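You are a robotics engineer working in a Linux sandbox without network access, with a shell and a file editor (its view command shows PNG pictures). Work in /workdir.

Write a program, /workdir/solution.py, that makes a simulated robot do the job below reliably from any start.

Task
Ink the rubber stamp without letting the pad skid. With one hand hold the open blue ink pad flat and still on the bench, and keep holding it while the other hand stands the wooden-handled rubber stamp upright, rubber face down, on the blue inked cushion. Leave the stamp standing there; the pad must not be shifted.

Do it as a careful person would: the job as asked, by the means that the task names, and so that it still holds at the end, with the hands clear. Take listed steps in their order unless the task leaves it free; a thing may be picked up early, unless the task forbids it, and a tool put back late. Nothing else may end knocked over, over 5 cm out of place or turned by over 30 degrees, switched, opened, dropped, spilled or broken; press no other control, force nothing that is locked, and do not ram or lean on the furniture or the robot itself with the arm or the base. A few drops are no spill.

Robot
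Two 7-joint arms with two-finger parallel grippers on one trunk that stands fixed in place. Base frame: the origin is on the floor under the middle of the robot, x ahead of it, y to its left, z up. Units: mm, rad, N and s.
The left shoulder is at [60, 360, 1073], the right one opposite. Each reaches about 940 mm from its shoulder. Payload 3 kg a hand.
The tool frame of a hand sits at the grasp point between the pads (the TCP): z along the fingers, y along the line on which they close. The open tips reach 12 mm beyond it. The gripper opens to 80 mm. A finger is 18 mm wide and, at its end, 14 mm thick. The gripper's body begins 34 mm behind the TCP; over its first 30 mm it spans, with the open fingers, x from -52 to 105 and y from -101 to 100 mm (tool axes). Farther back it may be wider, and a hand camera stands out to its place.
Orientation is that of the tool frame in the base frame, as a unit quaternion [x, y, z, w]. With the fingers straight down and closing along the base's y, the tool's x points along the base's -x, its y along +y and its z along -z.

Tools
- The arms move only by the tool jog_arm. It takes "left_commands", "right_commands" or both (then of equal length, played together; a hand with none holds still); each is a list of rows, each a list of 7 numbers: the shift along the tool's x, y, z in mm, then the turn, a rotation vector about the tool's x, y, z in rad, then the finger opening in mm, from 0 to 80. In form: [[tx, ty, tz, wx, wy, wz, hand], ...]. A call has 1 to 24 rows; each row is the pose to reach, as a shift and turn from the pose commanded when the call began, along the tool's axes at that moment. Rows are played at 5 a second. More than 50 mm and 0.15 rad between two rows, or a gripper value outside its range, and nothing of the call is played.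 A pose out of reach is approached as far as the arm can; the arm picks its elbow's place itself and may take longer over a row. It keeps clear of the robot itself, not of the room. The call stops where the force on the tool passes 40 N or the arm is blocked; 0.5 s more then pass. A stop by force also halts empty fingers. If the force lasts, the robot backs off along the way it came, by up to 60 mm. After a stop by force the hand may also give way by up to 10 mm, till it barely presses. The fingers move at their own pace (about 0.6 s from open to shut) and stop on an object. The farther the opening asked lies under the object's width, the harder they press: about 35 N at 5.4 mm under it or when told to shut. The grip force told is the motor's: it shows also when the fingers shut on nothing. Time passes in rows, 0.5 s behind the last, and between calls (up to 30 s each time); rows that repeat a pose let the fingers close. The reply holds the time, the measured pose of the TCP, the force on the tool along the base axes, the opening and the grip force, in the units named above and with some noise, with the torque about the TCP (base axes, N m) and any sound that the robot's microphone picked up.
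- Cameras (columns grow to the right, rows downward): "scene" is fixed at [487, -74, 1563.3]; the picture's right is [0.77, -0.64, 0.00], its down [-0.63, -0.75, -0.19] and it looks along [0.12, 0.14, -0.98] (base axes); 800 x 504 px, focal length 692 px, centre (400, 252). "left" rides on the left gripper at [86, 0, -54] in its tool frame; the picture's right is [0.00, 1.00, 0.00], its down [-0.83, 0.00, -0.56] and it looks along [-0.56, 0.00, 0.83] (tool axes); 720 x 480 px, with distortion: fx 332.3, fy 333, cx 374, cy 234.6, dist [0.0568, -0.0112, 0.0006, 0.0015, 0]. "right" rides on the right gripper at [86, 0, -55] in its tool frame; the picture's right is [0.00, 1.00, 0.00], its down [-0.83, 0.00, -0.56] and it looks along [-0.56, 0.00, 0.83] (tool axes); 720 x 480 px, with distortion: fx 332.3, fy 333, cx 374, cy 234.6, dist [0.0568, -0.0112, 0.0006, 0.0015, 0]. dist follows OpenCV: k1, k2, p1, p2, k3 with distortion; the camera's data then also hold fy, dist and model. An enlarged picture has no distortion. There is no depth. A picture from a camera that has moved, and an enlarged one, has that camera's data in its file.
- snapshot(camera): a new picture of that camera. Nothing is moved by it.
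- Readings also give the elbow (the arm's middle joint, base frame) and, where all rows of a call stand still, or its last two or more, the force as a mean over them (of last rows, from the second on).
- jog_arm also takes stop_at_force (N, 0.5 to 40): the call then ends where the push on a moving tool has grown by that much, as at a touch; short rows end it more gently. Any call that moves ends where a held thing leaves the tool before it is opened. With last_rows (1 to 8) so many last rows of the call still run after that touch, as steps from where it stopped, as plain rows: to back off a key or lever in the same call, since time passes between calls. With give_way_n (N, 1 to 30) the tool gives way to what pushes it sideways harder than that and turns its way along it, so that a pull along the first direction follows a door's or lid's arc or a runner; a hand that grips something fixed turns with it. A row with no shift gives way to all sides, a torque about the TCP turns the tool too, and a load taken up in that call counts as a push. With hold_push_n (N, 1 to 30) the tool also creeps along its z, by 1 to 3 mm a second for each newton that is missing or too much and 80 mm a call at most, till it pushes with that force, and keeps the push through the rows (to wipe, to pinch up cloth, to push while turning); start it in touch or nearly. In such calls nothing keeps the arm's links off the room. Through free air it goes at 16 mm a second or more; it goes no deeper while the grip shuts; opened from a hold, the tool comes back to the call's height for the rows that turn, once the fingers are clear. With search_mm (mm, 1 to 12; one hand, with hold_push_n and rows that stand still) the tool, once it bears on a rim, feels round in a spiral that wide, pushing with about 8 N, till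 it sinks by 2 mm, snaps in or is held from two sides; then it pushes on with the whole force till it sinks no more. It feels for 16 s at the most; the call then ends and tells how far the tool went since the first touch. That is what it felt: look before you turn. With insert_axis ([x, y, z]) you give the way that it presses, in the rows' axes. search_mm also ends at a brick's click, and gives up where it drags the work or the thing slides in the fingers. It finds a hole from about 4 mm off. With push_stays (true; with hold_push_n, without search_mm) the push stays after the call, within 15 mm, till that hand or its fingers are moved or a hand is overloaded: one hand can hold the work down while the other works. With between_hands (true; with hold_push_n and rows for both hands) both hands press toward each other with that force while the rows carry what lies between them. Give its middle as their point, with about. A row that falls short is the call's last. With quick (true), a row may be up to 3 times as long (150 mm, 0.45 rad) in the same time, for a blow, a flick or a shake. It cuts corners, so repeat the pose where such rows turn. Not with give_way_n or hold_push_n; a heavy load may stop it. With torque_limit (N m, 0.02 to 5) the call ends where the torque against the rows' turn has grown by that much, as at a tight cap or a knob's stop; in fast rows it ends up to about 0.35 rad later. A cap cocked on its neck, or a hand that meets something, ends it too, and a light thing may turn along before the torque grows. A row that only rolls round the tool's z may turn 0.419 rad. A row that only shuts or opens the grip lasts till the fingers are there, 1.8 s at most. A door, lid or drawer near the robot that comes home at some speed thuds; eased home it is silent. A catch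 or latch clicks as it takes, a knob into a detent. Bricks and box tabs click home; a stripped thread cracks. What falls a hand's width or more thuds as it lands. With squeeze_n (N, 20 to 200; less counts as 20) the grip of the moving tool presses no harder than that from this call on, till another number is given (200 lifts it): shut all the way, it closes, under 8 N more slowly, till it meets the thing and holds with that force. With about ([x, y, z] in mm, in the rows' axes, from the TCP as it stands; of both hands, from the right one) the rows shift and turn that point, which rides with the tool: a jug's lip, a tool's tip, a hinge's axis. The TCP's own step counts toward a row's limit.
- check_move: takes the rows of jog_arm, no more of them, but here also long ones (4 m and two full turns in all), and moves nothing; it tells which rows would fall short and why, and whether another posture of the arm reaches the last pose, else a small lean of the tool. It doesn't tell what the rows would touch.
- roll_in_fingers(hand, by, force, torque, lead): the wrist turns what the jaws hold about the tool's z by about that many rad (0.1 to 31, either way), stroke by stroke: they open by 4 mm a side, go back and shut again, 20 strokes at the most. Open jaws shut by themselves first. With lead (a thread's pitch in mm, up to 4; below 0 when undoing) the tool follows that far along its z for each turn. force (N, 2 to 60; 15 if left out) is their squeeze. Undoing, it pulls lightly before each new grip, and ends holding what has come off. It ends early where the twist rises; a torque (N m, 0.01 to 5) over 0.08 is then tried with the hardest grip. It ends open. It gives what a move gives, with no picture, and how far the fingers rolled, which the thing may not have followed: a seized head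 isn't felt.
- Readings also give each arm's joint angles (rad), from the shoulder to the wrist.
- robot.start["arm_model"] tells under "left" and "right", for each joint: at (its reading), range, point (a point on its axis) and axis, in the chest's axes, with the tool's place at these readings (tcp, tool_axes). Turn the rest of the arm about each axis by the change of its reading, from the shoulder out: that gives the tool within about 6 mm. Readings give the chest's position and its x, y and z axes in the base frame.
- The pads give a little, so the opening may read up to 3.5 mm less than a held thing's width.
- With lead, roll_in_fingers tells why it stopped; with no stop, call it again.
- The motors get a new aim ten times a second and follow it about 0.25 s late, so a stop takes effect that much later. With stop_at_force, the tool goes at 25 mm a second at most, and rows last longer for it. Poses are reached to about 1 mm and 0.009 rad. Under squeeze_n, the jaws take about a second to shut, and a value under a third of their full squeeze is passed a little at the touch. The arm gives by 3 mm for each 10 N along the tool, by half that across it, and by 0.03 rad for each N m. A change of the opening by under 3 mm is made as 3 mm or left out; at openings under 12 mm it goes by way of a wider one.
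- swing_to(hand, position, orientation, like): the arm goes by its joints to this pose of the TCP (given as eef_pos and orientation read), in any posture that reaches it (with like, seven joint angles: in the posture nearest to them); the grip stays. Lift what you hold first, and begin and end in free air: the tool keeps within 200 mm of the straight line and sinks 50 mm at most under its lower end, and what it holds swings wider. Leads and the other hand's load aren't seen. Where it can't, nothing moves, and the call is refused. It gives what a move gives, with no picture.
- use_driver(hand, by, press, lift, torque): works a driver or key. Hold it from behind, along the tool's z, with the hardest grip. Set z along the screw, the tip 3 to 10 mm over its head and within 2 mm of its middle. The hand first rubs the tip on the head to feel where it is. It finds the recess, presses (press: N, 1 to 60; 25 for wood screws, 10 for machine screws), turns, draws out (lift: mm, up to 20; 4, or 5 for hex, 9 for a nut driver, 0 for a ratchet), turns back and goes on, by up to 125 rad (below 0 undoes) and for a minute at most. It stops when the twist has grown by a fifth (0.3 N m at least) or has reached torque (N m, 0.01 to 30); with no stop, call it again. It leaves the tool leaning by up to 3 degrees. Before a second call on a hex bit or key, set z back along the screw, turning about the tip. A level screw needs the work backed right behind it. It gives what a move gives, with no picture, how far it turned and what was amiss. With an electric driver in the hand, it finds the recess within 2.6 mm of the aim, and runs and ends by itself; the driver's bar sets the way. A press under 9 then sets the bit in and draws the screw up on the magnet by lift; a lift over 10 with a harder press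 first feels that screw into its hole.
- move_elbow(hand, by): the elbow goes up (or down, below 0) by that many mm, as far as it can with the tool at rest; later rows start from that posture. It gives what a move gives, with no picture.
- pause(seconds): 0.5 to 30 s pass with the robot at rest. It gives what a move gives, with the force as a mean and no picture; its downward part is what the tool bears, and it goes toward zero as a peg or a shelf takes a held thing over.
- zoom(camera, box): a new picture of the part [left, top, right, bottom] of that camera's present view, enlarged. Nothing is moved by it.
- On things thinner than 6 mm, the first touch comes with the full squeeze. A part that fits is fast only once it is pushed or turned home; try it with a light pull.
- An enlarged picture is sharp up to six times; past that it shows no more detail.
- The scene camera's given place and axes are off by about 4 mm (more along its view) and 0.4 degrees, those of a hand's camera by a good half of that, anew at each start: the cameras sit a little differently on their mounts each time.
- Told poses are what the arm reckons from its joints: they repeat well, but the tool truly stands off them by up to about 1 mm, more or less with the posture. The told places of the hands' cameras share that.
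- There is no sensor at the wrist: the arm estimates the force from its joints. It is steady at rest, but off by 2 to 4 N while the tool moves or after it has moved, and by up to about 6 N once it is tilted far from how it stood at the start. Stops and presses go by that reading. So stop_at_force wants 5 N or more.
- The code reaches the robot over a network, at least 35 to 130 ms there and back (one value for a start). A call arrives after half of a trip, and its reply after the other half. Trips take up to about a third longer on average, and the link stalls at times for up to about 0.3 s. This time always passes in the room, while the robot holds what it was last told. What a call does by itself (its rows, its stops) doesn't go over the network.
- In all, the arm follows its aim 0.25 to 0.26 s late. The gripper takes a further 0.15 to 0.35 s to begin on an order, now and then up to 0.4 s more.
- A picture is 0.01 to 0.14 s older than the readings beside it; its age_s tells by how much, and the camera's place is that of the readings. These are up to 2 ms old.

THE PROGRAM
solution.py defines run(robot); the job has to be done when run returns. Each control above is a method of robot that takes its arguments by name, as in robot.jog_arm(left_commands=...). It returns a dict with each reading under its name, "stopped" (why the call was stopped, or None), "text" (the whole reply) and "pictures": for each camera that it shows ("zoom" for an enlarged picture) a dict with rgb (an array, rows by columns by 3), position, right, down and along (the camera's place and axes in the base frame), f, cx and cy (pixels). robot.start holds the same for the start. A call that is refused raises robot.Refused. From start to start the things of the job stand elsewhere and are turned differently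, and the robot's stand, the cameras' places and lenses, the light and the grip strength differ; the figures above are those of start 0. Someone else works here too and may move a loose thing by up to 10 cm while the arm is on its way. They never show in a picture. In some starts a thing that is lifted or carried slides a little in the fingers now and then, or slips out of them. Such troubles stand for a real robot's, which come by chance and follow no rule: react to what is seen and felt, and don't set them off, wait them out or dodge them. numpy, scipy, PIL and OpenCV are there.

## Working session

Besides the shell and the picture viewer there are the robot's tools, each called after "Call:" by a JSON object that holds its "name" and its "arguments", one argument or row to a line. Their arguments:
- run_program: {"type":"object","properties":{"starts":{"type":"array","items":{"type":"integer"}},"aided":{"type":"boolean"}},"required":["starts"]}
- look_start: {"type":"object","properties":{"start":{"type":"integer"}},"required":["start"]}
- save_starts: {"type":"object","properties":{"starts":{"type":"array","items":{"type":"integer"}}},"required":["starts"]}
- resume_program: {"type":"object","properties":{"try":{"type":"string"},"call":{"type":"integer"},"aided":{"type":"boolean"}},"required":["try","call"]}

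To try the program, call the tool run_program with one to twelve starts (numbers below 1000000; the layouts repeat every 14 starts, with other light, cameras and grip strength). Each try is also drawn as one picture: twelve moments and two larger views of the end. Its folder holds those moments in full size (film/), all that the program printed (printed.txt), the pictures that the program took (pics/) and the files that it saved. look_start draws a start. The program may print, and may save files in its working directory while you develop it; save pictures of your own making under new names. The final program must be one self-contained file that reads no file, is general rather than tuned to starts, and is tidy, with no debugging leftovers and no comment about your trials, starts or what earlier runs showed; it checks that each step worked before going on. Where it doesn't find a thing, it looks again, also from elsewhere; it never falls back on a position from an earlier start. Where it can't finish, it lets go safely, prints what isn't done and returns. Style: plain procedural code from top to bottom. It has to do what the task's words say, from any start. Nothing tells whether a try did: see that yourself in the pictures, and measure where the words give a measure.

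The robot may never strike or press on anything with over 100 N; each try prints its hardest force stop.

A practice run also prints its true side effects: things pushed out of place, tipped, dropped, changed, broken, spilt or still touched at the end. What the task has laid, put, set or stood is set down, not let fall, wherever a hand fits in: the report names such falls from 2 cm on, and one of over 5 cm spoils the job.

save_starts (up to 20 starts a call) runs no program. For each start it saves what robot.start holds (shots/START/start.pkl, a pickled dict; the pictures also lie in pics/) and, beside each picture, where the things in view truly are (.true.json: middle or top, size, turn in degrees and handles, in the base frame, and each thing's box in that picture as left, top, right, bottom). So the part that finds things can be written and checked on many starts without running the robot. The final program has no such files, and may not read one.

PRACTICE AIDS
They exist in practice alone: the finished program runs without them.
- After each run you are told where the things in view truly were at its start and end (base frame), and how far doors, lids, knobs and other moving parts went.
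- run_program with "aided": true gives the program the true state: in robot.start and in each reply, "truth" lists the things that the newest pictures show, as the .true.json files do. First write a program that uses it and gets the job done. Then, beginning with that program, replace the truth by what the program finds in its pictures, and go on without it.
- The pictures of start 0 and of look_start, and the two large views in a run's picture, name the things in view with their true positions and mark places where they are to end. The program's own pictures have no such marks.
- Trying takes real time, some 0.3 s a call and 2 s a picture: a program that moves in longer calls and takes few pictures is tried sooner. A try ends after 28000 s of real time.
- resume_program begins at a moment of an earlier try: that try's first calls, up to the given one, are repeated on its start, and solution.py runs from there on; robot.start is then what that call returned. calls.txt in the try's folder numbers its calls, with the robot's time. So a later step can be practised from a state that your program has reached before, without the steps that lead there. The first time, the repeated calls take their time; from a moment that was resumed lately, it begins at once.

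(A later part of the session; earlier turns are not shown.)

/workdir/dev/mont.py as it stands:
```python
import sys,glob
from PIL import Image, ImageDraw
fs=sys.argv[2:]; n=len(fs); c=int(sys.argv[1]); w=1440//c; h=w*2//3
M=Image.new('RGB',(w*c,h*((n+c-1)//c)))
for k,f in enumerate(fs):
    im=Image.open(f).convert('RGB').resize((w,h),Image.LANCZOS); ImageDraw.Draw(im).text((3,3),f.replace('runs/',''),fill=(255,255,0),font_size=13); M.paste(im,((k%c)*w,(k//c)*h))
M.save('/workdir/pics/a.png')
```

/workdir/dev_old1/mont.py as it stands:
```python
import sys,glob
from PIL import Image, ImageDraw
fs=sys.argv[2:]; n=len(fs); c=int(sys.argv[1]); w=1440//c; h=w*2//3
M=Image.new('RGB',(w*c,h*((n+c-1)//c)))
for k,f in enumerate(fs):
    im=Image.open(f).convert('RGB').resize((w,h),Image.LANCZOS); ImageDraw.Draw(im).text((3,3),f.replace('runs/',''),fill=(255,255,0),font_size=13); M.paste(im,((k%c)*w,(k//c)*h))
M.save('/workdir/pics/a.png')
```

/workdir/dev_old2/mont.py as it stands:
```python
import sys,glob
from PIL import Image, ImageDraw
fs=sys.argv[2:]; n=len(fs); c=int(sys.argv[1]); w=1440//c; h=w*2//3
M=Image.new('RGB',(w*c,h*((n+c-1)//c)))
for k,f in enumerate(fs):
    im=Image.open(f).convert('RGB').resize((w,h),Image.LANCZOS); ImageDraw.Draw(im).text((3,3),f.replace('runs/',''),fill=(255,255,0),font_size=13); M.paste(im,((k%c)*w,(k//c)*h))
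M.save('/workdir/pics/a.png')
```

```bash
cd /workdir; for s in 28 29 30 31 33 34 35 36 37; do echo == $s; grep -E "^STATE|^PLAN|Setback|left the tool" runs/012_start$s/log.txt | cut -c1-170; done
```

```text
== 28
STATE pad [609.   0. 717.] 12 stamp [758.  12. 717.] tilt 0 carrier None
PLAN right cost 36 pick [-11.  20.   0.] set [132.  20.   0.] hold [-63.  24.  -0.] [-1. 91. 18.] goal [ 0.  0. 14.] aside [120.   0.   0.] bench 717.0
Setback: test drop
STATE pad [608.  -0. 720.] 12 stamp [727.  32. 720.] tilt 0 carrier None
PLAN right cost 36 pick [123.  20.  -0.] set [102.  20.  -0.] hold [-48.  15.   0.] [-2. 89. 17.] goal [ 0.  0. 14.] aside [120.   0.   0.] bench 720.3
Setback: the pad isn't where it was
STATE pad [680.  18. 720.] 18 stamp [727.  -0. 719.] tilt 0 carrier right
PLAN right cost 25 pick [102.  20.   0.] set [108.  20.  -0.] hold [-42.  24.   0.] [-2. 90. 18.] goal [ 0.  0. 14.] aside [  60. -104.    0.] bench 720.4
== 29
STATE pad [749.  19. 714.] 87 stamp [725. 154. 714.] tilt 0 carrier None
PLAN left cost 39 pick [-146.   20.    0.] set [-123.   20.    0.] hold [42. 24.  0.] [-36.  75.  18.] goal [10.  0. 14.] aside [  0. 120.   0.] bench 714.5
[11] 32.0 l n10 [740.8, 155.4, 809.0] F[-0.7, 0.9, 0.1] w0.0 g23.8  stopped in row 7 (left hand): the held thing left the tool; the commanded p  
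Setback: the stamp isn't between the fingers
STATE pad [749.  18. 717.] 87 stamp [737. 137. 717.] tilt 0 carrier None
PLAN left cost 41 pick [-147.   20.    0.] set [-123.   20.    0.] hold [42. 24.  0.] [-36.  75.  18.] goal [10.  0. 14.] aside [  0. 120.   0.] bench 717.4
Setback: the pad isn't where it was
STATE pad [793.  92. 717.] 90 stamp [750. 149. 717.] tilt 0 carrier left
PLAN left cost 50 pick [-122.   20.    0.] set [-120.   20.    0.] hold [30. 24.  0.] [-35.  90.  18.] goal [ 0.  0. 14.] aside [-60. 104.   0.] bench 717.5
== 30
STATE pad [754. -47. 718.] -90 stamp [712.  77. 718.] tilt 0 carrier None
PLAN left cost 80 pick [-44.  30.   0.] set [-60.  30.   0.] hold [105.  24. -12.] [38. 58. 20.] goal [-10.   0.  14.] aside [-104.   60.    0.] bench 717.7
Setback: test drop
STATE pad [756. -48. 720.] -90 stamp [637.  49. 720.] tilt 0 carrier None
PLAN left cost 81 pick [-57.  30.   0.] set [-60.  30.   0.] hold [105.  24. -12.] [38. 58. 20.] goal [-10.   0.  14.] aside [-104.   60.    0.] bench 719.7
Setback: the pad isn't where it was
STATE pad [ 806. -134.  719.] -84 stamp [652.  22. 719.] tilt 0 carrier left
PLAN restand left cost 19 pick [-60.  30.   0.] set [-60.  30.   0.] at [690.   0. 719.]
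STATE pad [ 806. -134.  719.] -84 stamp [695.   3. 719.] tilt 0 carrier None
PLAN right cost 169 pick [89. 20.  0.] set [96. 20.  0.] hold [-54.  28.   0.] [-48. -23.  29.] goal [10.  0. 14.] aside [ -60. -104.    0.] bench 719.2
== 31
STATE pad [ 683. -131.  716.] -63 stamp [680.  41. 716.] tilt 0 carrier None
PLAN right cost 54 pick [-10.  20.   0.] set [57. 20.  0.] hold [-93.  24.   0.] [-37.  88.  18.] goal [ 0.  0. 14.] aside [  60. -104.    0.] bench 716.2
Setback: test drop
STATE pad [ 683. -131.  720.] -64 stamp [727. -76. 720.] tilt 0 carrier None
PLAN right cost 46 pick [-7. 30.  0.] set [86. 30.  0.] hold [-79.  24.   0.] [-38.  87.  18.] goal [ 0.  0. 14.] aside [  -0. -120.    0.] bench 720.4
== 33
STATE pad [800. -56. 719.] 113 stamp [756. 222. 719.] tilt 0 carrier None
PLAN left cost 65 pick [-22.  30.   0.] set [-67.  30.   0.] hold [53. 24.  0.] [-35.  90.  18.] goal [10.  0. 14.] aside [  0. 170.   0.] bench 718.8
Setback: test drop
STATE pad [800. -56. 717.] 113 stamp [767. 101. 717.] tilt 0 carrier None
PLAN left cost 123 pick [-77.  45.   0.] set [-82.  45.   0.] hold [-52. -40.  12.] [-41.  59.  19.] goal [10.  0. 14.] aside [  0. 120.   0.] bench 717.5
== 34
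STATE pad [714. -58. 719.] 85 stamp [833. 172. 719.] tilt 0 carrier None
PLAN left cost 49 pick [-89.  20.  -0.] set [-110.   20.   -0.] hold [40. 24.  0.] [-36.  89.  18.] goal [10.  0. 14.] aside [ 60. 104.   0.] bench 719.1
Setback: test drop
STATE pad [717. -61. 719.] 85 stamp [836. 117. 719.] tilt 0 carrier None
PLAN left cost 74 pick [42. 20.  0.] set [-125.   20.    0.] hold [55. 24.  0.] [-37.  88.  18.] goal [ 0.  0. 14.] aside [  0. 120.   0.] bench 719.1
== 35
STATE pad [709.  79. 721.] -137 stamp [670. 293. 721.] tilt 0 carrier None
PLAN left cost 34 pick [-74.  20.   0.] set [-62.  20.   0.] hold [103.  24.   0.] [35. 90. 18.] goal [ 0.  0. 14.] aside [  0. 120.   0.] bench 720.7
Setback: test drop
STATE pad [709.  80. 720.] -137 stamp [680. 284. 720.] tilt 0 carrier None
PLAN left cost 36 pick [-86.  20.   0.] set [-62.  20.   0.] hold [103.  24.   0.] [35. 90. 18.] goal [ 0.  0. 14.] aside [  0. 120.   0.] bench 719.7
Setback: the pad isn't where it was
Setback: the pad or the stamp isn't to be seen
STATE pad [741. 128. 721.] -138 stamp [838. 181. 721.] tilt 0 carrier None
PLAN left cost 39 pick [-13.  30.   0.] set [-78.  30.   0.] hold [72. 24.  0.] [37. 74. 18.] goal [ 0.  0. 14.] aside [  0. 120.   0.] bench 720.6
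== 36
STATE pad [850. -48. 709.] 21 stamp [751. 171. 709.] tilt 0 carrier None
PLAN right cost 120 pick [ 6. 45.  0.] set [81. 45.  0.] hold [-54.  24.  -0.] [-1. 91. 18.] goal [-10.   0.  14.] aside [-104.  -60.    0.] bench 709.2
Setback: test drop
STATE pad [849. -47. 716.] 21 stamp [743.  62. 716.] tilt 0 carrier None
PLAN right cost 63 pick [47. 38.  0.] set [66. 38.  0.] hold [-54.  24.  -0.] [-1. 91. 18.] goal [ 0.  0. 14.] aside [-104.  -60.    0.] bench 715.7
== 37
STATE pad [763. -10. 722.] 107 stamp [679. 207. 722.] tilt 0 carrier None
PLAN left cost 59 pick [-89.  30.  -0.] set [-103.   30.   -0.] hold [-73. -40.   0.] [-41.  86.  18.] goal [10.  0. 14.] aside [-60. 104.   0.] bench 722.5
[10] 30.3 l n16 [696.8, 124.3, 810.1] F[1.0, -1.3, 0.7] w0.0 g27.4  stopped in row 9 (left hand): the held thing left the tool; the commanded p  
Setback: the stamp isn't between the fingers
STATE pad [763. -10. 719.] 107 stamp [678. 139. 719.] tilt 0 carrier None
PLAN left cost 111 pick [-89.  20.   0.] set [-118.   20.    0.] hold [17.  2. 12.] [-35.  86.  18.] goal [10.  0. 14.] aside [-60. 104.   0.] bench 718.9
```

```bash
cd /workdir; for s in 39 32 38; do echo == $s; grep -vE "fit.. +blue" runs/012_start$s/log.txt | head -$([ $s = 39 ] && echo 56 || echo 16) | cut -c1-190; done
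```

```text
== 39
[1] check: every row is in reach
STATE pad [ 683. -111.  717.] 103 stamp [740. 349. 717.] tilt 0 carrier None
PLAN left cost 47 pick [-7. 20.  0.] set [-122.   20.    0.] hold [28. 15.  0.] [-34.  89.  17.] goal [ 0.  0. 14.] aside [  0. 120.   0.] bench 717.0
[2] 14.0 r n9 [430.2, -449.9, 1049.7] F[1.1, -0.2, 0.9] w80.0 g0.1    
[3] 16.9 l n11 [724.5, 351.2, 838.0] F[0.3, -1.4, -0.2] w80.0 g0.1    
    fit04 left wood [739.7 348.5 717.9] yaw 42 tilt 0.0 c 0.76 moved [-0.5 -0.9  0.9] err [ 0.7  0.5 -2.1] yaw -0 true tilt 0
[5] 20.2 l n7 [737.7, 348.4, 778.9] F[-0.3, -1.6, 1.0] w80.0 g0.1 {'stop_at_force': 9}   
    fit05 left wood [740.  348.7 718. ] yaw 42 tilt 0.0 c 0.72 moved [0.2 0.2 0.1] err [ 1.   0.7 -2. ] yaw -0 true tilt 0
[7] 21.2 l n1 [738.9, 348.8, 779.0] F[0.3, -0.6, 0.5] w80.0 g0.0 {'stop_at_force': 9}   
[8] 23.0 l n3 [738.9, 349.2, 779.1] F[0.0, -0.7, -0.3] w30.4 g21.8    
[9] 24.4 l n4 [738.7, 349.1, 808.4] F[-0.2, -0.8, -2.7] w30.4 g22.1    
[10] 29.8 l n24 [694.3, 70.6, 808.8] F[-2.1, 0.2, 1.7] w30.4 g22.0    
[11] 30.8 l n2 [693.1, 71.1, 808.6] F[-2.9, 0.5, 2.0] w30.4 g22.0    
[12] 32.5 l n3 [693.0, 70.9, 808.5] F[-2.6, 0.6, 2.4] w80.0 g0.0    
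Setback: test drop
[13] 34.3 l n6 [693.3, 70.1, 933.5] F[-2.6, 0.6, 2.5] w80.0 g0.1    
[14] 39.5 l n23 [431.5, 450.9, 1050.8] F[-0.7, 0.5, -0.6] w80.0 g0.0    
    fit06 scene blue [ 683.4 -109.8  718.9] yaw 103 tilt 0.0 c 0.92 moved [0.  0.3 0.9] sight 0.94 err [ 2.4 -0.8 -1.1] yaw -0.6
    fit07 left blue [683.8 -73.4 726.1] yaw 149 tilt 0.0 c 0.42 moved [-3.4 -3.9  8.2] sight 0.37 err [ 2.8 35.6  6.1] yaw 44.6
    fit08 right blue [ 681.5 -107.9  718.4] yaw 104 tilt 0.0 c 0.94 moved [-0.3 -0.4  0.4] sight 0.61 err [ 0.5  1.1 -1.6] yaw -0.2
STATE pad [ 683. -110.  718.] 103 stamp [675.  48. 734.] tilt 90 carrier None
PLAN restand left cost 91 pick [-153.   22.    0.] set [ 60. -68.   0.] at [630. 120. 718.]
[18] 60.1 l n24 [706.7, 104.8, 875.9] F[-0.9, 0.4, 2.3] w80.0 g0.2    
[19] 61.6 l n4 [742.6, 81.3, 796.4] F[-2.2, 1.4, -0.2] w80.0 g0.0    
    fit09 left wood [674.4  49.1 735.2] yaw 117 tilt 90.0 c 0.92 moved [-1.   1.5  1.3] err [ 0.1 -1.1 -0.8] yaw 0 true tilt 89
[21] 65.1 l n7 [727.2, 76.6, 738.0] F[-1.9, 1.6, -0.5] w80.0 g0.1 {'stop_at_force': 9}   
    fit10 left wood [675.4  49.9 734. ] yaw 117 tilt 90.0 c 0.90 moved [ 1.   0.8 -1.2] err [ 1.  -0.2 -2. ] yaw 0 true tilt 89
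[23] 66.1 l n1 [727.6, 77.0, 736.3] F[-2.3, 1.3, 0.1] w80.0 g0.1 {'stop_at_force': 9}   
[24] 68.1 l n3 [727.9, 76.8, 736.8] F[-2.3, 1.5, 1.0] w30.1 g21.7    
[25] 69.7 l n5 [727.9, 76.1, 784.2] F[-2.1, -0.7, 0.2] w0.0 g17.3  stopped in row 5 (left hand): the held thing left the tool; the commanded p  
Setback: the stamp isn't between the fingers
[26] 71.5 l n6 [727.8, 76.6, 909.1] F[-1.5, 0.8, 0.0] w0.0 g17.1    
[27] 76.9 l n24 [452.9, 421.4, 1039.0] F[-0.6, -0.3, 1.0] w80.0 g0.1    
[28] 77.9 l n2 [430.7, 450.2, 1049.8] F[-0.3, 1.6, 0.7] w80.0 g0.1    
    fit11 scene blue [ 683.2 -109.6  720.3] yaw 103 tilt 0.0 c 0.92 moved [-0.2  0.5  2.4] sight 0.94 err [ 2.2 -0.6  0.3] yaw -0.7
    fit12 left blue [681.6 -75.7 725.8] yaw 147 tilt 0.0 c 0.48 moved [-5.2 -4.6  7.9] sight 0.37 err [ 0.6 33.3  5.8] yaw 43.2
    fit13 right blue [ 681.5 -108.   718.4] yaw 104 tilt 0.0 c 0.94 moved [-0.3 -0.2  0.4] sight 0.61 err [ 0.5  1.  -1.6] yaw 0.1
STATE pad [ 683. -110.  718.] 103 stamp [683.  52. 734.] tilt 90 carrier None
PLAN restand left cost 110 pick [-154.   22.    0.] set [ 60. -68.   0.] at [630. 120. 718.]
[32] 97.6 l n24 [713.0, 107.7, 876.0] F[-1.2, 0.1, -0.1] w80.0 g0.1    
[33] 99.2 l n4 [750.1, 85.5, 795.3] F[-2.5, 0.7, 2.4] w80.0 g0.1    
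    fit14 left wood [681.4  53.1 734.6] yaw 117 tilt 90.0 c 0.92 moved [-1.4  1.1  0.7] err [-0.8 -1.4 -1.4] yaw 1 true tilt 89
[35] 102.4 l n7 [734.3, 79.1, 737.7] F[-1.7, 1.1, 0.4] w80.0 g0.1 {'stop_at_force': 9}   
    fit15 left wood [683.3  54.6 734. ] yaw 117 tilt 90.0 c 0.90 moved [ 2.   1.5 -0.6] err [ 1.2  0.1 -2. ] yaw 1 true tilt 89
[37] 103.5 l n1 [736.5, 80.8, 737.1] F[-1.5, 0.8, 0.2] w80.0 g0.0 {'stop_at_force': 9}   
[38] 105.3 l n3 [736.6, 81.2, 737.0] F[-1.2, 0.9, -0.4] w30.1 g22.1    
[39] 106.8 l n5 [736.5, 81.4, 785.1] F[-0.9, 0.5, 1.4] w30.1 g21.9    
[40] 112.5 l n24 [689.2, 99.7, 795.3] F[-0.4, 1.4, -0.4] w0.0 g17.4  stopped in row 24 (left hand): the held thing left the tool; the commanded   
Setback: the stamp isn't between the fingers
[41] 114.3 l n6 [689.0, 99.9, 920.5] F[-0.8, -0.5, -0.4] w0.0 g16.8    
[42] 117.5 l n13 [430.0, 450.3, 1050.4] F[0.1, 0.3, 0.3] w80.0 g0.0    
    fit16 scene blue [ 683.2 -109.4  719.8] yaw 104 tilt 0.0 c 0.92 moved [-0.   0.6  1.8] sight 0.94 err [ 2.2 -0.4 -0.2] yaw -0.4
    fit17 left blue [684.4 -73.3 725.7] yaw 149 tilt 0.0 c 0.42 moved [-2.5 -4.9  7.7] sight 0.37 err [ 3.4 35.7  5.7] yaw 44.8
    fit18 right blue [ 681.8 -107.6  718.1] yaw 104 tilt 0.0 c 0.94 moved [0.1 0.  0.1] sight 0.61 err [ 0.8  1.4 -1.9] yaw 0.1
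[46] 122.8 l n7 [519.1, 220.1, 1047.9] F[0.3, 0.1, -1.6] w80.0 g0.0    
[47] 125.6 r n7 [519.8, -220.4, 1050.6] F[0.4, -0.4, 0.2] w80.0 g0.0    
== 32
[1] check: every row is in reach
STATE pad [ 695. -107.  717.] -23 stamp [645. 147. 717.] tilt 0 carrier None
PLAN right cost 42 pick [65. 20.  0.] set [52. 20.  0.] hold [-113.   24.    0.] [ 0. 91. 18.] goal [ 0.  0. 14.] aside [104. -60.   0.] bench 717.1
[2] 16.0 l n8 [429.4, 450.6, 1049.8] F[0.1, -0.5, 0.2] w80.0 g0.1    
[3] 19.6 r n15 [637.7, 132.0, 838.6] F[2.1, -1.4, 2.0] w80.0 g0.1    
    fit03 right wood [648.7 145.3 723.5] yaw -11 tilt 0.0 c 0.96 moved [ 3.7 -1.6  6.4] err [ 1.7 -1.7  3.5] yaw -1 true tilt 0
[5] 22.7 r n6 [647.7, 144.7, 783.5] F[1.7, -0.5, 2.4] w80.0 g0.1 {'stop_at_force': 9}   
    fit04 right wood [648.4 144.8 723.4] yaw -9 tilt 0.0 c 0.89 moved [-0.3 -0.5 -0.1] err [ 1.4 -2.2  3.4] yaw 1 true tilt 0
[7] 23.8 r n1 [648.7, 143.5, 785.0] F[0.4, -0.9, 2.5] w80.0 g0.1 {'stop_at_force': 9}   
[8] 25.5 r n3 [649.0, 143.3, 784.8] F[0.9, -2.3, 2.5] w30.0 g40.2    
[9] 26.9 r n4 [648.2, 143.7, 814.5] F[4.5, -1.0, 1.3] w29.8 g39.6    
[10] 29.9 r n12 [701.3, 36.1, 815.2] F[3.3, -2.4, 2.4] w29.8 g39.8    
[11] 31.7 r n3 [701.2, 35.8, 814.5] F[3.8, -2.3, 2.2] w80.0 g0.1    
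Setback: test drop
[12] 33.5 r n6 [700.6, 35.9, 939.6] F[2.8, -1.4, 2.0] w80.0 g0.1    
[13] 37.9 r n18 [428.4, -449.4, 1048.3] F[1.3, 0.5, 0.6] w80.0 g0.1    
== 38
[1] check: every row is in reach
STATE pad [698. 180. 712.] -93 stamp [600. 243. 712.] tilt 0 carrier None
PLAN right cost 125 pick [81. 30.  0.] set [57. 30.  0.] hold [-108.   24.    0.] [-38.  60.  18.] goal [10.  0. 14.] aside [ -85. -147.    0.] bench 711.8
[2] 11.8 l n2 [429.8, 450.4, 1050.8] F[1.2, -0.6, -2.0] w79.9 g0.1    
[3] 16.1 r n19 [594.9, 219.3, 829.2] F[-0.7, -1.6, 2.5] w79.9 g0.1    
    fit02 right wood [596.3 242.7 721.2] yaw 108 tilt 0.0 c 0.92 moved [-3.3 -0.3  9.4] err [0.3 0.7 1.2] yaw -2 true tilt 0
[5] 19.0 r n6 [596.1, 241.1, 782.2] F[0.7, 0.7, 2.6] w79.9 g0.0 {'stop_at_force': 9}   
    fit03 right wood [596.7 242.8 720. ] yaw 109 tilt 0.0 c 0.77 moved [ 0.4  0.1 -1.1] err [0.7 0.8 0. ] yaw -1 true tilt 0
[7] 20.0 r n1 [596.2, 241.1, 780.3] F[-0.3, -0.1, 2.6] w79.9 g0.0 {'stop_at_force': 9}   
[8] 22.0 r n3 [597.0, 241.0, 780.9] F[-1.9, -1.1, 1.5] w29.9 g35.4    
[9] 23.4 r n4 [596.4, 241.0, 810.5] F[0.2, 0.9, 1.4] w29.9 g35.6    
[10] 27.4 r n17 [607.2, 69.3, 810.1] F[-0.4, 0.6, 1.0] w29.9 g35.6    
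[11] 29.1 r n3 [607.7, 69.0, 810.4] F[-0.7, 1.5, -0.3] w79.9 g0.0    {'heard': 'thud'}
Setback: test drop
[12] 30.9 r n6 [607.6, 68.7, 935.5] F[-0.2, 0.7, 0.1] w79.9 g0.0    
[13] 35.4 r n16 [431.2, -449.8, 1048.7] F[-1.0, -0.3, 0.5] w79.9 g0.1    
```

```bash
cd /workdir; ls runs/012_start39/pics | grep png | tr '\n' ' '; ls runs/012_start32/pics | grep png | head -14| tr '\n' ' '; python3 dev/mont.py 2 runs/012_start39/fit10.jpg runs/012_start39/fit15.jpg runs/012_start39/fit16.jpg runs/012_start32/fit05.jpg runs/012_start29/fit04.jpg runs/012_start37/fit04.jpg
```

```text
000_left.png 000_right.png 000_scene.png 006_left.png 008_left.png 020_scene.png 021_left.png 022_right.png 026_left.png 028_left.png 038_scene.png 039_left.png 040_right.png 044_left.png 046_left.png 055_scene.png 056_left.png 057_right.png 061_left.png 062_right.png 066_left.png 067_right.png 071_left.png 072_right.png 076_scene.png 077_left.png 078_right.png 081_left.png 082_right.png 086_left.png 087_right.png 091_left.png 092_right.png 096_scene.png 097_left.png 098_right.png 101_left.png 102_right.png 106_left.png 107_right.png 111_left.png 112_right.png 115_scene.png 116_left.png 117_right.png 120_left.png 121_right.png 125_left.png 126_right.png 129_left.png 130_right.png 134_scene.png 135_left.png 136_right.png 139_left.png 140_right.png 143_left.png 145_right.png 148_left.png 149_right.png 000_left.png 000_right.png 000_scene.png 006_right.png 008_right.png 019_scene.png 020_left.png 021_right.png 025_left.png 026_right.png 030_left.png 031_right.png 035_left.png 036_right.png 
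```

View /workdir/pics/a.png

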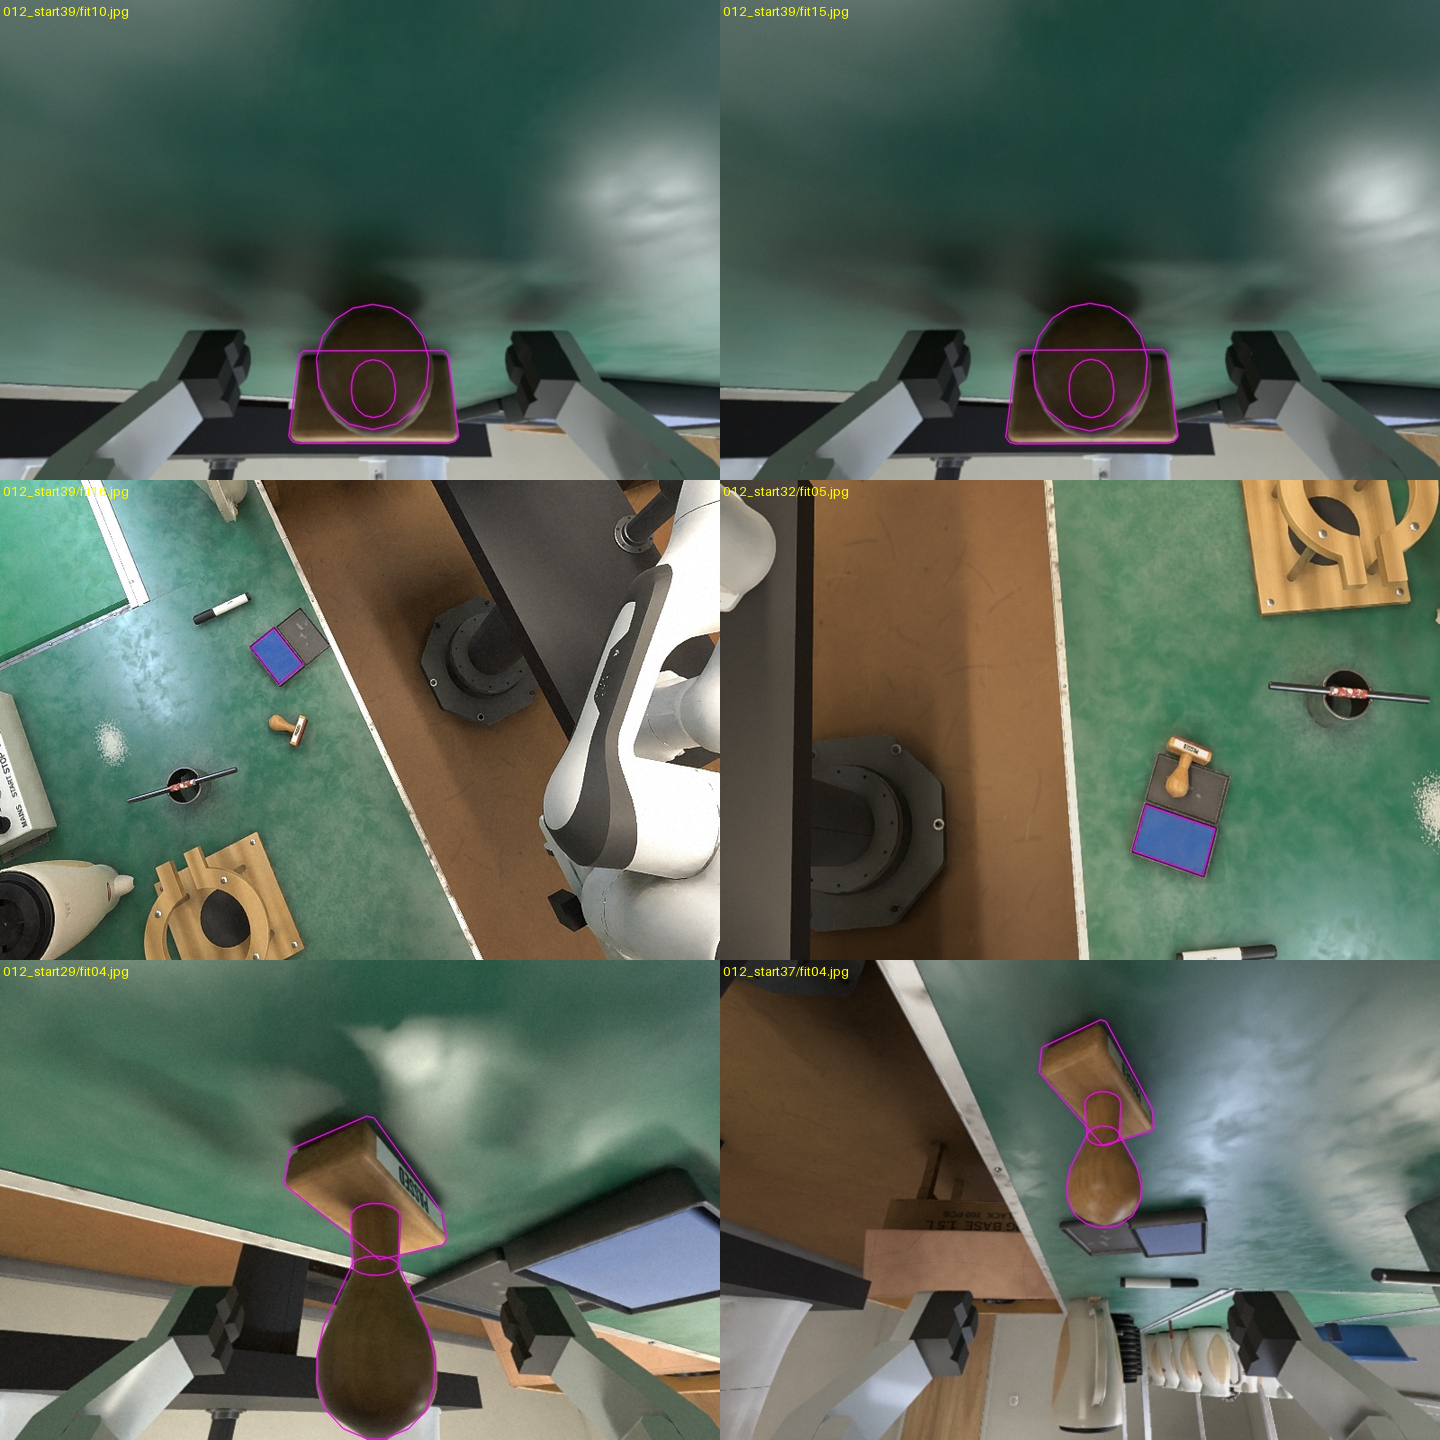

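```bash
cd /workdir; ls dev; wc -l dev/*.py; cat dev/build.sh dev/mk.sh; cat dev/p1_see.py
```

```text
base.py
build.sh
cases.py
common.py
dbg.py
mk.sh
mont.py
p1_see.py
p2_arm.py
p3_plan.py
p4_run.py
sol.py
stats.py
t2.py
t3.py
t4.py
t5.py
t6.py
t7.py
t8.py
t9.py
t_see.py
    40 dev/base.py
    12 dev/cases.py
    14 dev/common.py
    76 dev/dbg.py
     7 dev/mont.py
   260 dev/p1_see.py
   130 dev/p2_arm.py
   229 dev/p3_plan.py
   330 dev/p4_run.py
   949 dev/sol.py
    29 dev/stats.py
    16 dev/t2.py
    19 dev/t3.py
    21 dev/t4.py
    13 dev/t5.py
    36 dev/t6.py
     8 dev/t7.py
    39 dev/t8.py
    15 dev/t9.py
    12 dev/t_see.py
  2255 total
cd /workdir; cat dev/p1_see.py dev/p2_arm.py dev/p3_plan.py dev/p4_run.py > dev/sol.py 2>/dev/null
cd /workdir; sh dev/build.sh; cat dev/sol.py dev/dbg.py > solution.py; if [ -n "$1" ]; then echo "MODE='$1'" >> solution.py; fi
"""Hold the open ink pad down with one hand and stand the rubber stamp on its cushion with the other.

Lengths are in mm, angles in rad, forces in N. A pose is a pair (position, rotation matrix).
"""
import cv2
import numpy as np
from scipy import ndimage
from scipy.optimize import minimize
from scipy.spatial import cKDTree
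from scipy.spatial.distance import cdist
from scipy.spatial.transform import Rotation

UP = np.array([0.0, 0.0, 1.0])
HANDS = ("left", "right")
CIRCLE = np.radians(np.arange(0, 360, 15))

# The pad's frame lies on the bench under the cushion's middle: x along the hinge, y toward the lid.
CUSHION_HALF = np.array([50.6, 31.5])
CUSHION_TOP = 14.0
PAD_HALF = np.array([55.0, 72.0])
LID_MIDDLE = 72.0
LID_FLOOR = 4.0
CUSHION_SHAPE = [np.array([[*CUSHION_HALF * (i, j), CUSHION_TOP] for i in (-1, 1) for j in (-1, 1)])]

# The stamp's frame lies in the middle of its rubber face: x along the block, z up the handle.
KNOB = np.array([0.0, 0.0, 62.0])
KNOB_WIDTH = 32.0
FACE = np.array([[29 * i, 14 * j, 0] for i in (-1, 1) for j in (-1, 1)])
BLOCK = np.array([[x * i, y * j, z] for i in (-1, 1) for j in (-1, 1) for x, y, z in
                  [(29, 14, 3), (30.6, 14, 4), (29, 15.6, 4), (30.6, 14, 16), (29, 15.6, 16), (29, 14, 18)]])
NECK, PEAR = (np.array([[r * np.cos(a), r * np.sin(a), z] for z, r in profile for a in np.arange(16) * np.pi / 8])
              for profile in ([(17, 8.5), (35, 7.3)],
                              [(35, 7.3), (54, 14.6), (61, 15.5), (67, 14.7), (72, 12.3), (75.6, 7.8), (77.5, 2)]))
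STAMP_SHAPE = [BLOCK, NECK, PEAR]

CELL = 5.0
GRID_X, GRID_Y = np.arange(300, 1200, CELL), np.arange(-750, 750, CELL)


# ---------------------------------------------------------------- geometry

def turn(axis, angle):
    return Rotation.from_euler(axis, angle).as_matrix()


def yaw_of(rot):
    return np.arctan2(rot[..., 1, 0], rot[..., 0, 0])


def tilt_of(rot):
    return np.arccos(np.clip(rot[2, 2], -1, 1))


def angle_between(a, b):
    return Rotation.from_matrix(a.T @ b).magnitude()


def to_base(pose, points):
    return pose[0] + np.asarray(points) @ pose[1].T


def to_local(pose, points):
    return (np.asarray(points) - pose[0]) @ pose[1]


def compose(a, b):
    return to_base(a, b[0]), a[1] @ b[1]


def inverse(pose):
    return -pose[0] @ pose[1], pose[1].T


def shifted(pose, by):
    return pose[0] + by, pose[1]


def combinations(*choices):
    """Every way to take one of each of the choices, as one array for each."""
    picks = np.indices([len(choice) for choice in choices]).reshape(len(choices), -1)
    return [np.asarray(choice)[pick] for choice, pick in zip(choices, picks)]


# ---------------------------------------------------------------- seeing

def ramp(value, low, high):
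    return np.clip((value - low) / (high - low), 0, 1)


def read_view(picture, robot_balls):
    """A picture with maps of how wooden, ink blue, bench green and grey each pixel is, and if the robot hides it."""
    r, g, b = cv2.split(cv2.GaussianBlur(picture["rgb"].astype(np.float32), (0, 0), 0.7))
    total = r + g + b + 30
    wood = ramp((r - (g + b) / 2) / total, 0.02, 0.08)
    blue = ramp((b - g) / total, 0.05, 0.085)
    green = ramp((g - r) / total, 0.01, 0.04) * (1 - blue)
    grey = (1 - wood) * (1 - blue) * (1 - green)
    blue *= ramp((b - g) / (cv2.dilate(b - g, np.ones((7, 7))).clip(1)), 0.2, 0.7)

    rows, columns = np.mgrid[2:r.shape[0]:4, 2:r.shape[1]:4]
    sight = rays(picture, np.dstack([columns, rows]))
    centres, radii = robot_balls[:, :3] - picture["position"], 1.1 * robot_balls[:, 3] + 1
    tangents = np.sum(centres ** 2, 1) - radii ** 2
    ahead = tangents > 45 ** 2
    hidden = sight @ centres[ahead].T > np.outer(np.linalg.norm(sight, axis=1), np.sqrt(tangents[ahead]))
    clear = cv2.resize(np.float32(~hidden.any(1)).reshape(rows.shape), r.shape[::-1])
    clear[[0, -1]] = clear[:, [0, -1]] = 0
    return dict(picture, wood=wood, blue=blue, green=green, grey=grey, clear=clear)


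def project(view, points):
    """Pixels of points in the base frame; what lies behind the camera lands far off the picture."""
    ray = np.asarray(points) - view["position"]
    depth = np.maximum(ray @ view["along"], 1e-3)
    x, y = np.clip(ray @ view["right"] / depth, -2, 2), np.clip(ray @ view["down"] / depth, -2, 2)
    k1, k2, p1, p2, k3 = view.get("dist", np.zeros(5))
    r2 = x * x + y * y
    gain = 1 + r2 * (k1 + r2 * (k2 + r2 * k3))
    x, y = (x * gain + 2 * p1 * x * y + p2 * (r2 + 2 * x * x),
            y * gain + 2 * p2 * x * y + p1 * (r2 + 2 * y * y))
    return np.stack([view["f"] * x + view["cx"], view.get("fy", view["f"]) * y + view["cy"]], -1)


def rays(view, pixels):
    lens = np.array([[view["f"], 0, view["cx"]], [0, view.get("fy", view["f"]), view["cy"]], [0, 0, 1]])
    flat = cv2.undistortPoints(np.asarray(pixels, float).reshape(-1, 1, 2), lens,
                               np.asarray(view.get("dist", np.zeros(5)), float))[:, 0]
    return view["along"] + flat @ np.array([view["right"], view["down"]])


def sample(view, image, points):
    """The image's values where the points show, nan outside the picture."""
    u, v = np.moveaxis(project(view, points), -1, 0)
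    return ndimage.map_coordinates(image, [v, u], order=1, cval=np.nan)


def fit_shape(view, colour, shape, pose, free, about=np.zeros(3), size=110, must_show=1.0):
    """Move a shape's outline onto the patch of a colour, starting at pose.

    free holds the first search step for x, y, z and for turns about the base's axes (0: fixed).
    Returns the pose and its contrast: 1 where all inside has the colour and nothing around has.
    Hidden parts don't count against it, as long as the share must_show is in sight.
    """
    points, cuts = np.vstack(shape) - about, np.cumsum([len(part) for part in shape])[:-1]
    pivot, free = to_base(pose, about), np.array(free, float)
    pixels = project(view, to_base(pose, points + about))
    scale = size / max(np.ptp(pixels, axis=0).max(), 1)
    corner = (pixels.min(0) + pixels.max(0)) / 2 - size / scale
    warp = np.column_stack([scale * np.eye(2), -scale * corner])
    tint, clear, wood = (cv2.warpAffine(view[key], warp, (2 * size, 2 * size)) for key in (colour, "clear", "wood"))
    patch = np.dstack([tint, np.maximum(tint, clear * (1 - wood))])
    brush = cv2.getStructuringElement(cv2.MORPH_ELLIPSE, (size // 14 * 2 + 1,) * 2)

    def posed(steps):
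        change = np.zeros(6)
        change[free > 0] = steps * free[free > 0]
        return pivot + change[:3], Rotation.from_rotvec(change[3:]).as_matrix() @ pose[1]

    def contrast(steps):
        mask = np.zeros(tint.shape, np.uint8)
        for part in np.split((project(view, to_base(posed(steps), points)) - corner) * scale, cuts):
            inset = 0.5 * np.sign(part - part.mean(0))
            cv2.fillConvexPoly(mask, cv2.convexHull(np.int32((part - inset) * 16)), 1, cv2.LINE_8, 4)
        within, around = cv2.mean(patch, mask), cv2.mean(patch, cv2.dilate(mask, brush) - mask)
        return within[0] / max(within[1], must_show) - around[0] / max(around[1], must_show)

    steps = np.zeros(np.count_nonzero(free))
    for reach in (1.0, -0.4) if len(steps) else ():
        simplex = np.vstack([steps, steps + reach * np.eye(len(steps))])
        steps = minimize(lambda s: 0.003 * s @ s - contrast(s), steps, method="Nelder-Mead", options=dict(
            initial_simplex=simplex, xatol=0.04, fatol=0.002, maxfev=60 * len(steps))).x
    position, rot = posed(steps)
    return (position - rot @ about, rot), contrast(steps)


def lid_greyness(view, pad):
    spots = [[x, LID_MIDDLE + y, LID_FLOOR] for x in range(-45, 46, 9) for y in range(-10, 27, 6)]
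    return np.nan_to_num(sample(view, view["grey"], to_base(pad, spots)), nan=0.5).mean()


def find_pad(view, bench):
    """The pad's pose from its blue cushion and the grey lid beside it, or None.

    While the bench's height is None, the cushion has to show whole: its size then tells its distance.
    """
    patches = cv2.morphologyEx(np.uint8(view["blue"] > 0.5), cv2.MORPH_OPEN, np.ones((3, 3)))
    best, best_contrast = None, 0.7
    for outline in cv2.findContours(patches, cv2.RETR_EXTERNAL, cv2.CHAIN_APPROX_SIMPLE)[0]:
        sight, cut_off = rays(view, outline), view["clear"][outline[..., 1], outline[..., 0]].min() < 0.5
        if cv2.contourArea(outline) < 250 or sight[:, 2].max() > -0.15 or (cut_off and bench is None):
            continue
        middle, sides, angle = cv2.minAreaRect(np.float32(sight[:, :2] / -sight[:, 2:]))
        drop = np.sqrt(4 * CUSHION_HALF.prod() / (sides[0] * sides[1]))
        if bench is not None:
            drop = view["position"][2] - bench - CUSHION_TOP
        guess = (view["position"] + drop * np.array([*middle, -1]) - CUSHION_TOP * UP,
                 turn("z", np.radians(angle + (90 if sides[1] > sides[0] else 0))))
        pad, contrast = fit_shape(view, "blue", CUSHION_SHAPE, guess, [3, 3, 6, 0, 0, 0.05], size=200,
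                                  must_show=1.0 if bench is None else 0.6)
        flipped = pad[0], pad[1] @ turn("z", np.pi)
        lead = lid_greyness(view, pad) - lid_greyness(view, flipped)
        if contrast > best_contrast and abs(lead) > 0.25:
            best, best_contrast = (pad if lead > 0 else flipped), contrast
    return best


def grid(heights):
    """Points over the whole reach of the arms, by x, y and height."""
    return np.stack(np.meshgrid(GRID_X, GRID_Y, heights, indexing="ij"), -1)


def grid_value(table, points):
    points = np.asarray(points)
    index = [(points[..., 0] - GRID_X[0]) / CELL, (points[..., 1] - GRID_Y[0]) / CELL]
    return ndimage.map_coordinates(table, np.reshape(index, (2, -1)), order=1).reshape(points.shape[:-1])


def map_bench(views, bench):
    """For each cell of the grid, how far it lies inside the bench top, and inside its bare green parts."""
    cells = grid([bench])[:, :, 0]
    green = np.any([sample(view, view["green"], cells) > 0.9 for view in views], 0)
    labels, count = ndimage.label(ndimage.binary_opening(green, np.ones((5, 5))))
    top = np.zeros(green.shape, np.uint8)
    if count:
        largest = labels == 1 + np.argmax(np.bincount(labels.ravel())[1:])
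        cv2.fillConvexPoly(top, cv2.convexHull(cv2.findNonZero(np.uint8(largest))), 1)
    inside = ndimage.distance_transform_edt(top) - ndimage.distance_transform_edt(1 - top)
    return CELL * inside, CELL * ndimage.distance_transform_edt(green & (top > 0))


def match_stamp(view, stamp):
    return fit_shape(view, "wood", STAMP_SHAPE, stamp, [6, 6, 0, 0, 0, 0.25], KNOB / 2, size=70)


def list_stamps(view, bench, inside):
    """Poses in which the stamp, standing or lying, fits a wooden patch on the bench."""
    cells = grid([bench + 15])[:, :, 0]
    wood = np.nan_to_num(sample(view, view["wood"], cells)) * (inside > 0)
    spot = ndimage.gaussian_filter(wood, 13 / CELL) - ndimage.gaussian_filter(wood, 45 / CELL)
    peaks = (spot == ndimage.maximum_filter(spot, 11)) & (spot > 0.25)
    standing = [(0.0, turn("z", yaw)) for yaw in CIRCLE[:12:2]]
    lying = [[(lift, turn("z", yaw) @ fallen) for yaw in CIRCLE[::2]]
             for lift, fallen in ((16.0, turn("x", np.pi / 2)), (30.0, turn("y", 1.84)))]
    matches = []
    for cell in cells[peaks][np.argsort(-spot[peaks])[:6]]:
        sight = cell - view["position"]
        for ways in (standing, *lying):
            guesses = []
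            for lift, rot in ways:
                middle = rot @ [0, 0, 26]
                place = cell + sight * (bench + lift + middle[2] - cell[2]) / sight[2] - middle
                guesses.append(fit_shape(view, "wood", STAMP_SHAPE, (place, rot), np.zeros(6), size=60))
            matches.append(match_stamp(view, max(guesses, key=lambda match: match[1])[0]))
    return [stamp for stamp, contrast in matches if contrast > 0.74]


def find_stamp(views, bench, inside):
    """The stamp's pose that all views together bear out best, or None."""
    return max((stamp for view in views for stamp in list_stamps(view, bench, inside)), default=None,
               key=lambda stamp: sum(match_stamp(view, stamp)[1] ** 5 for view in views))
```

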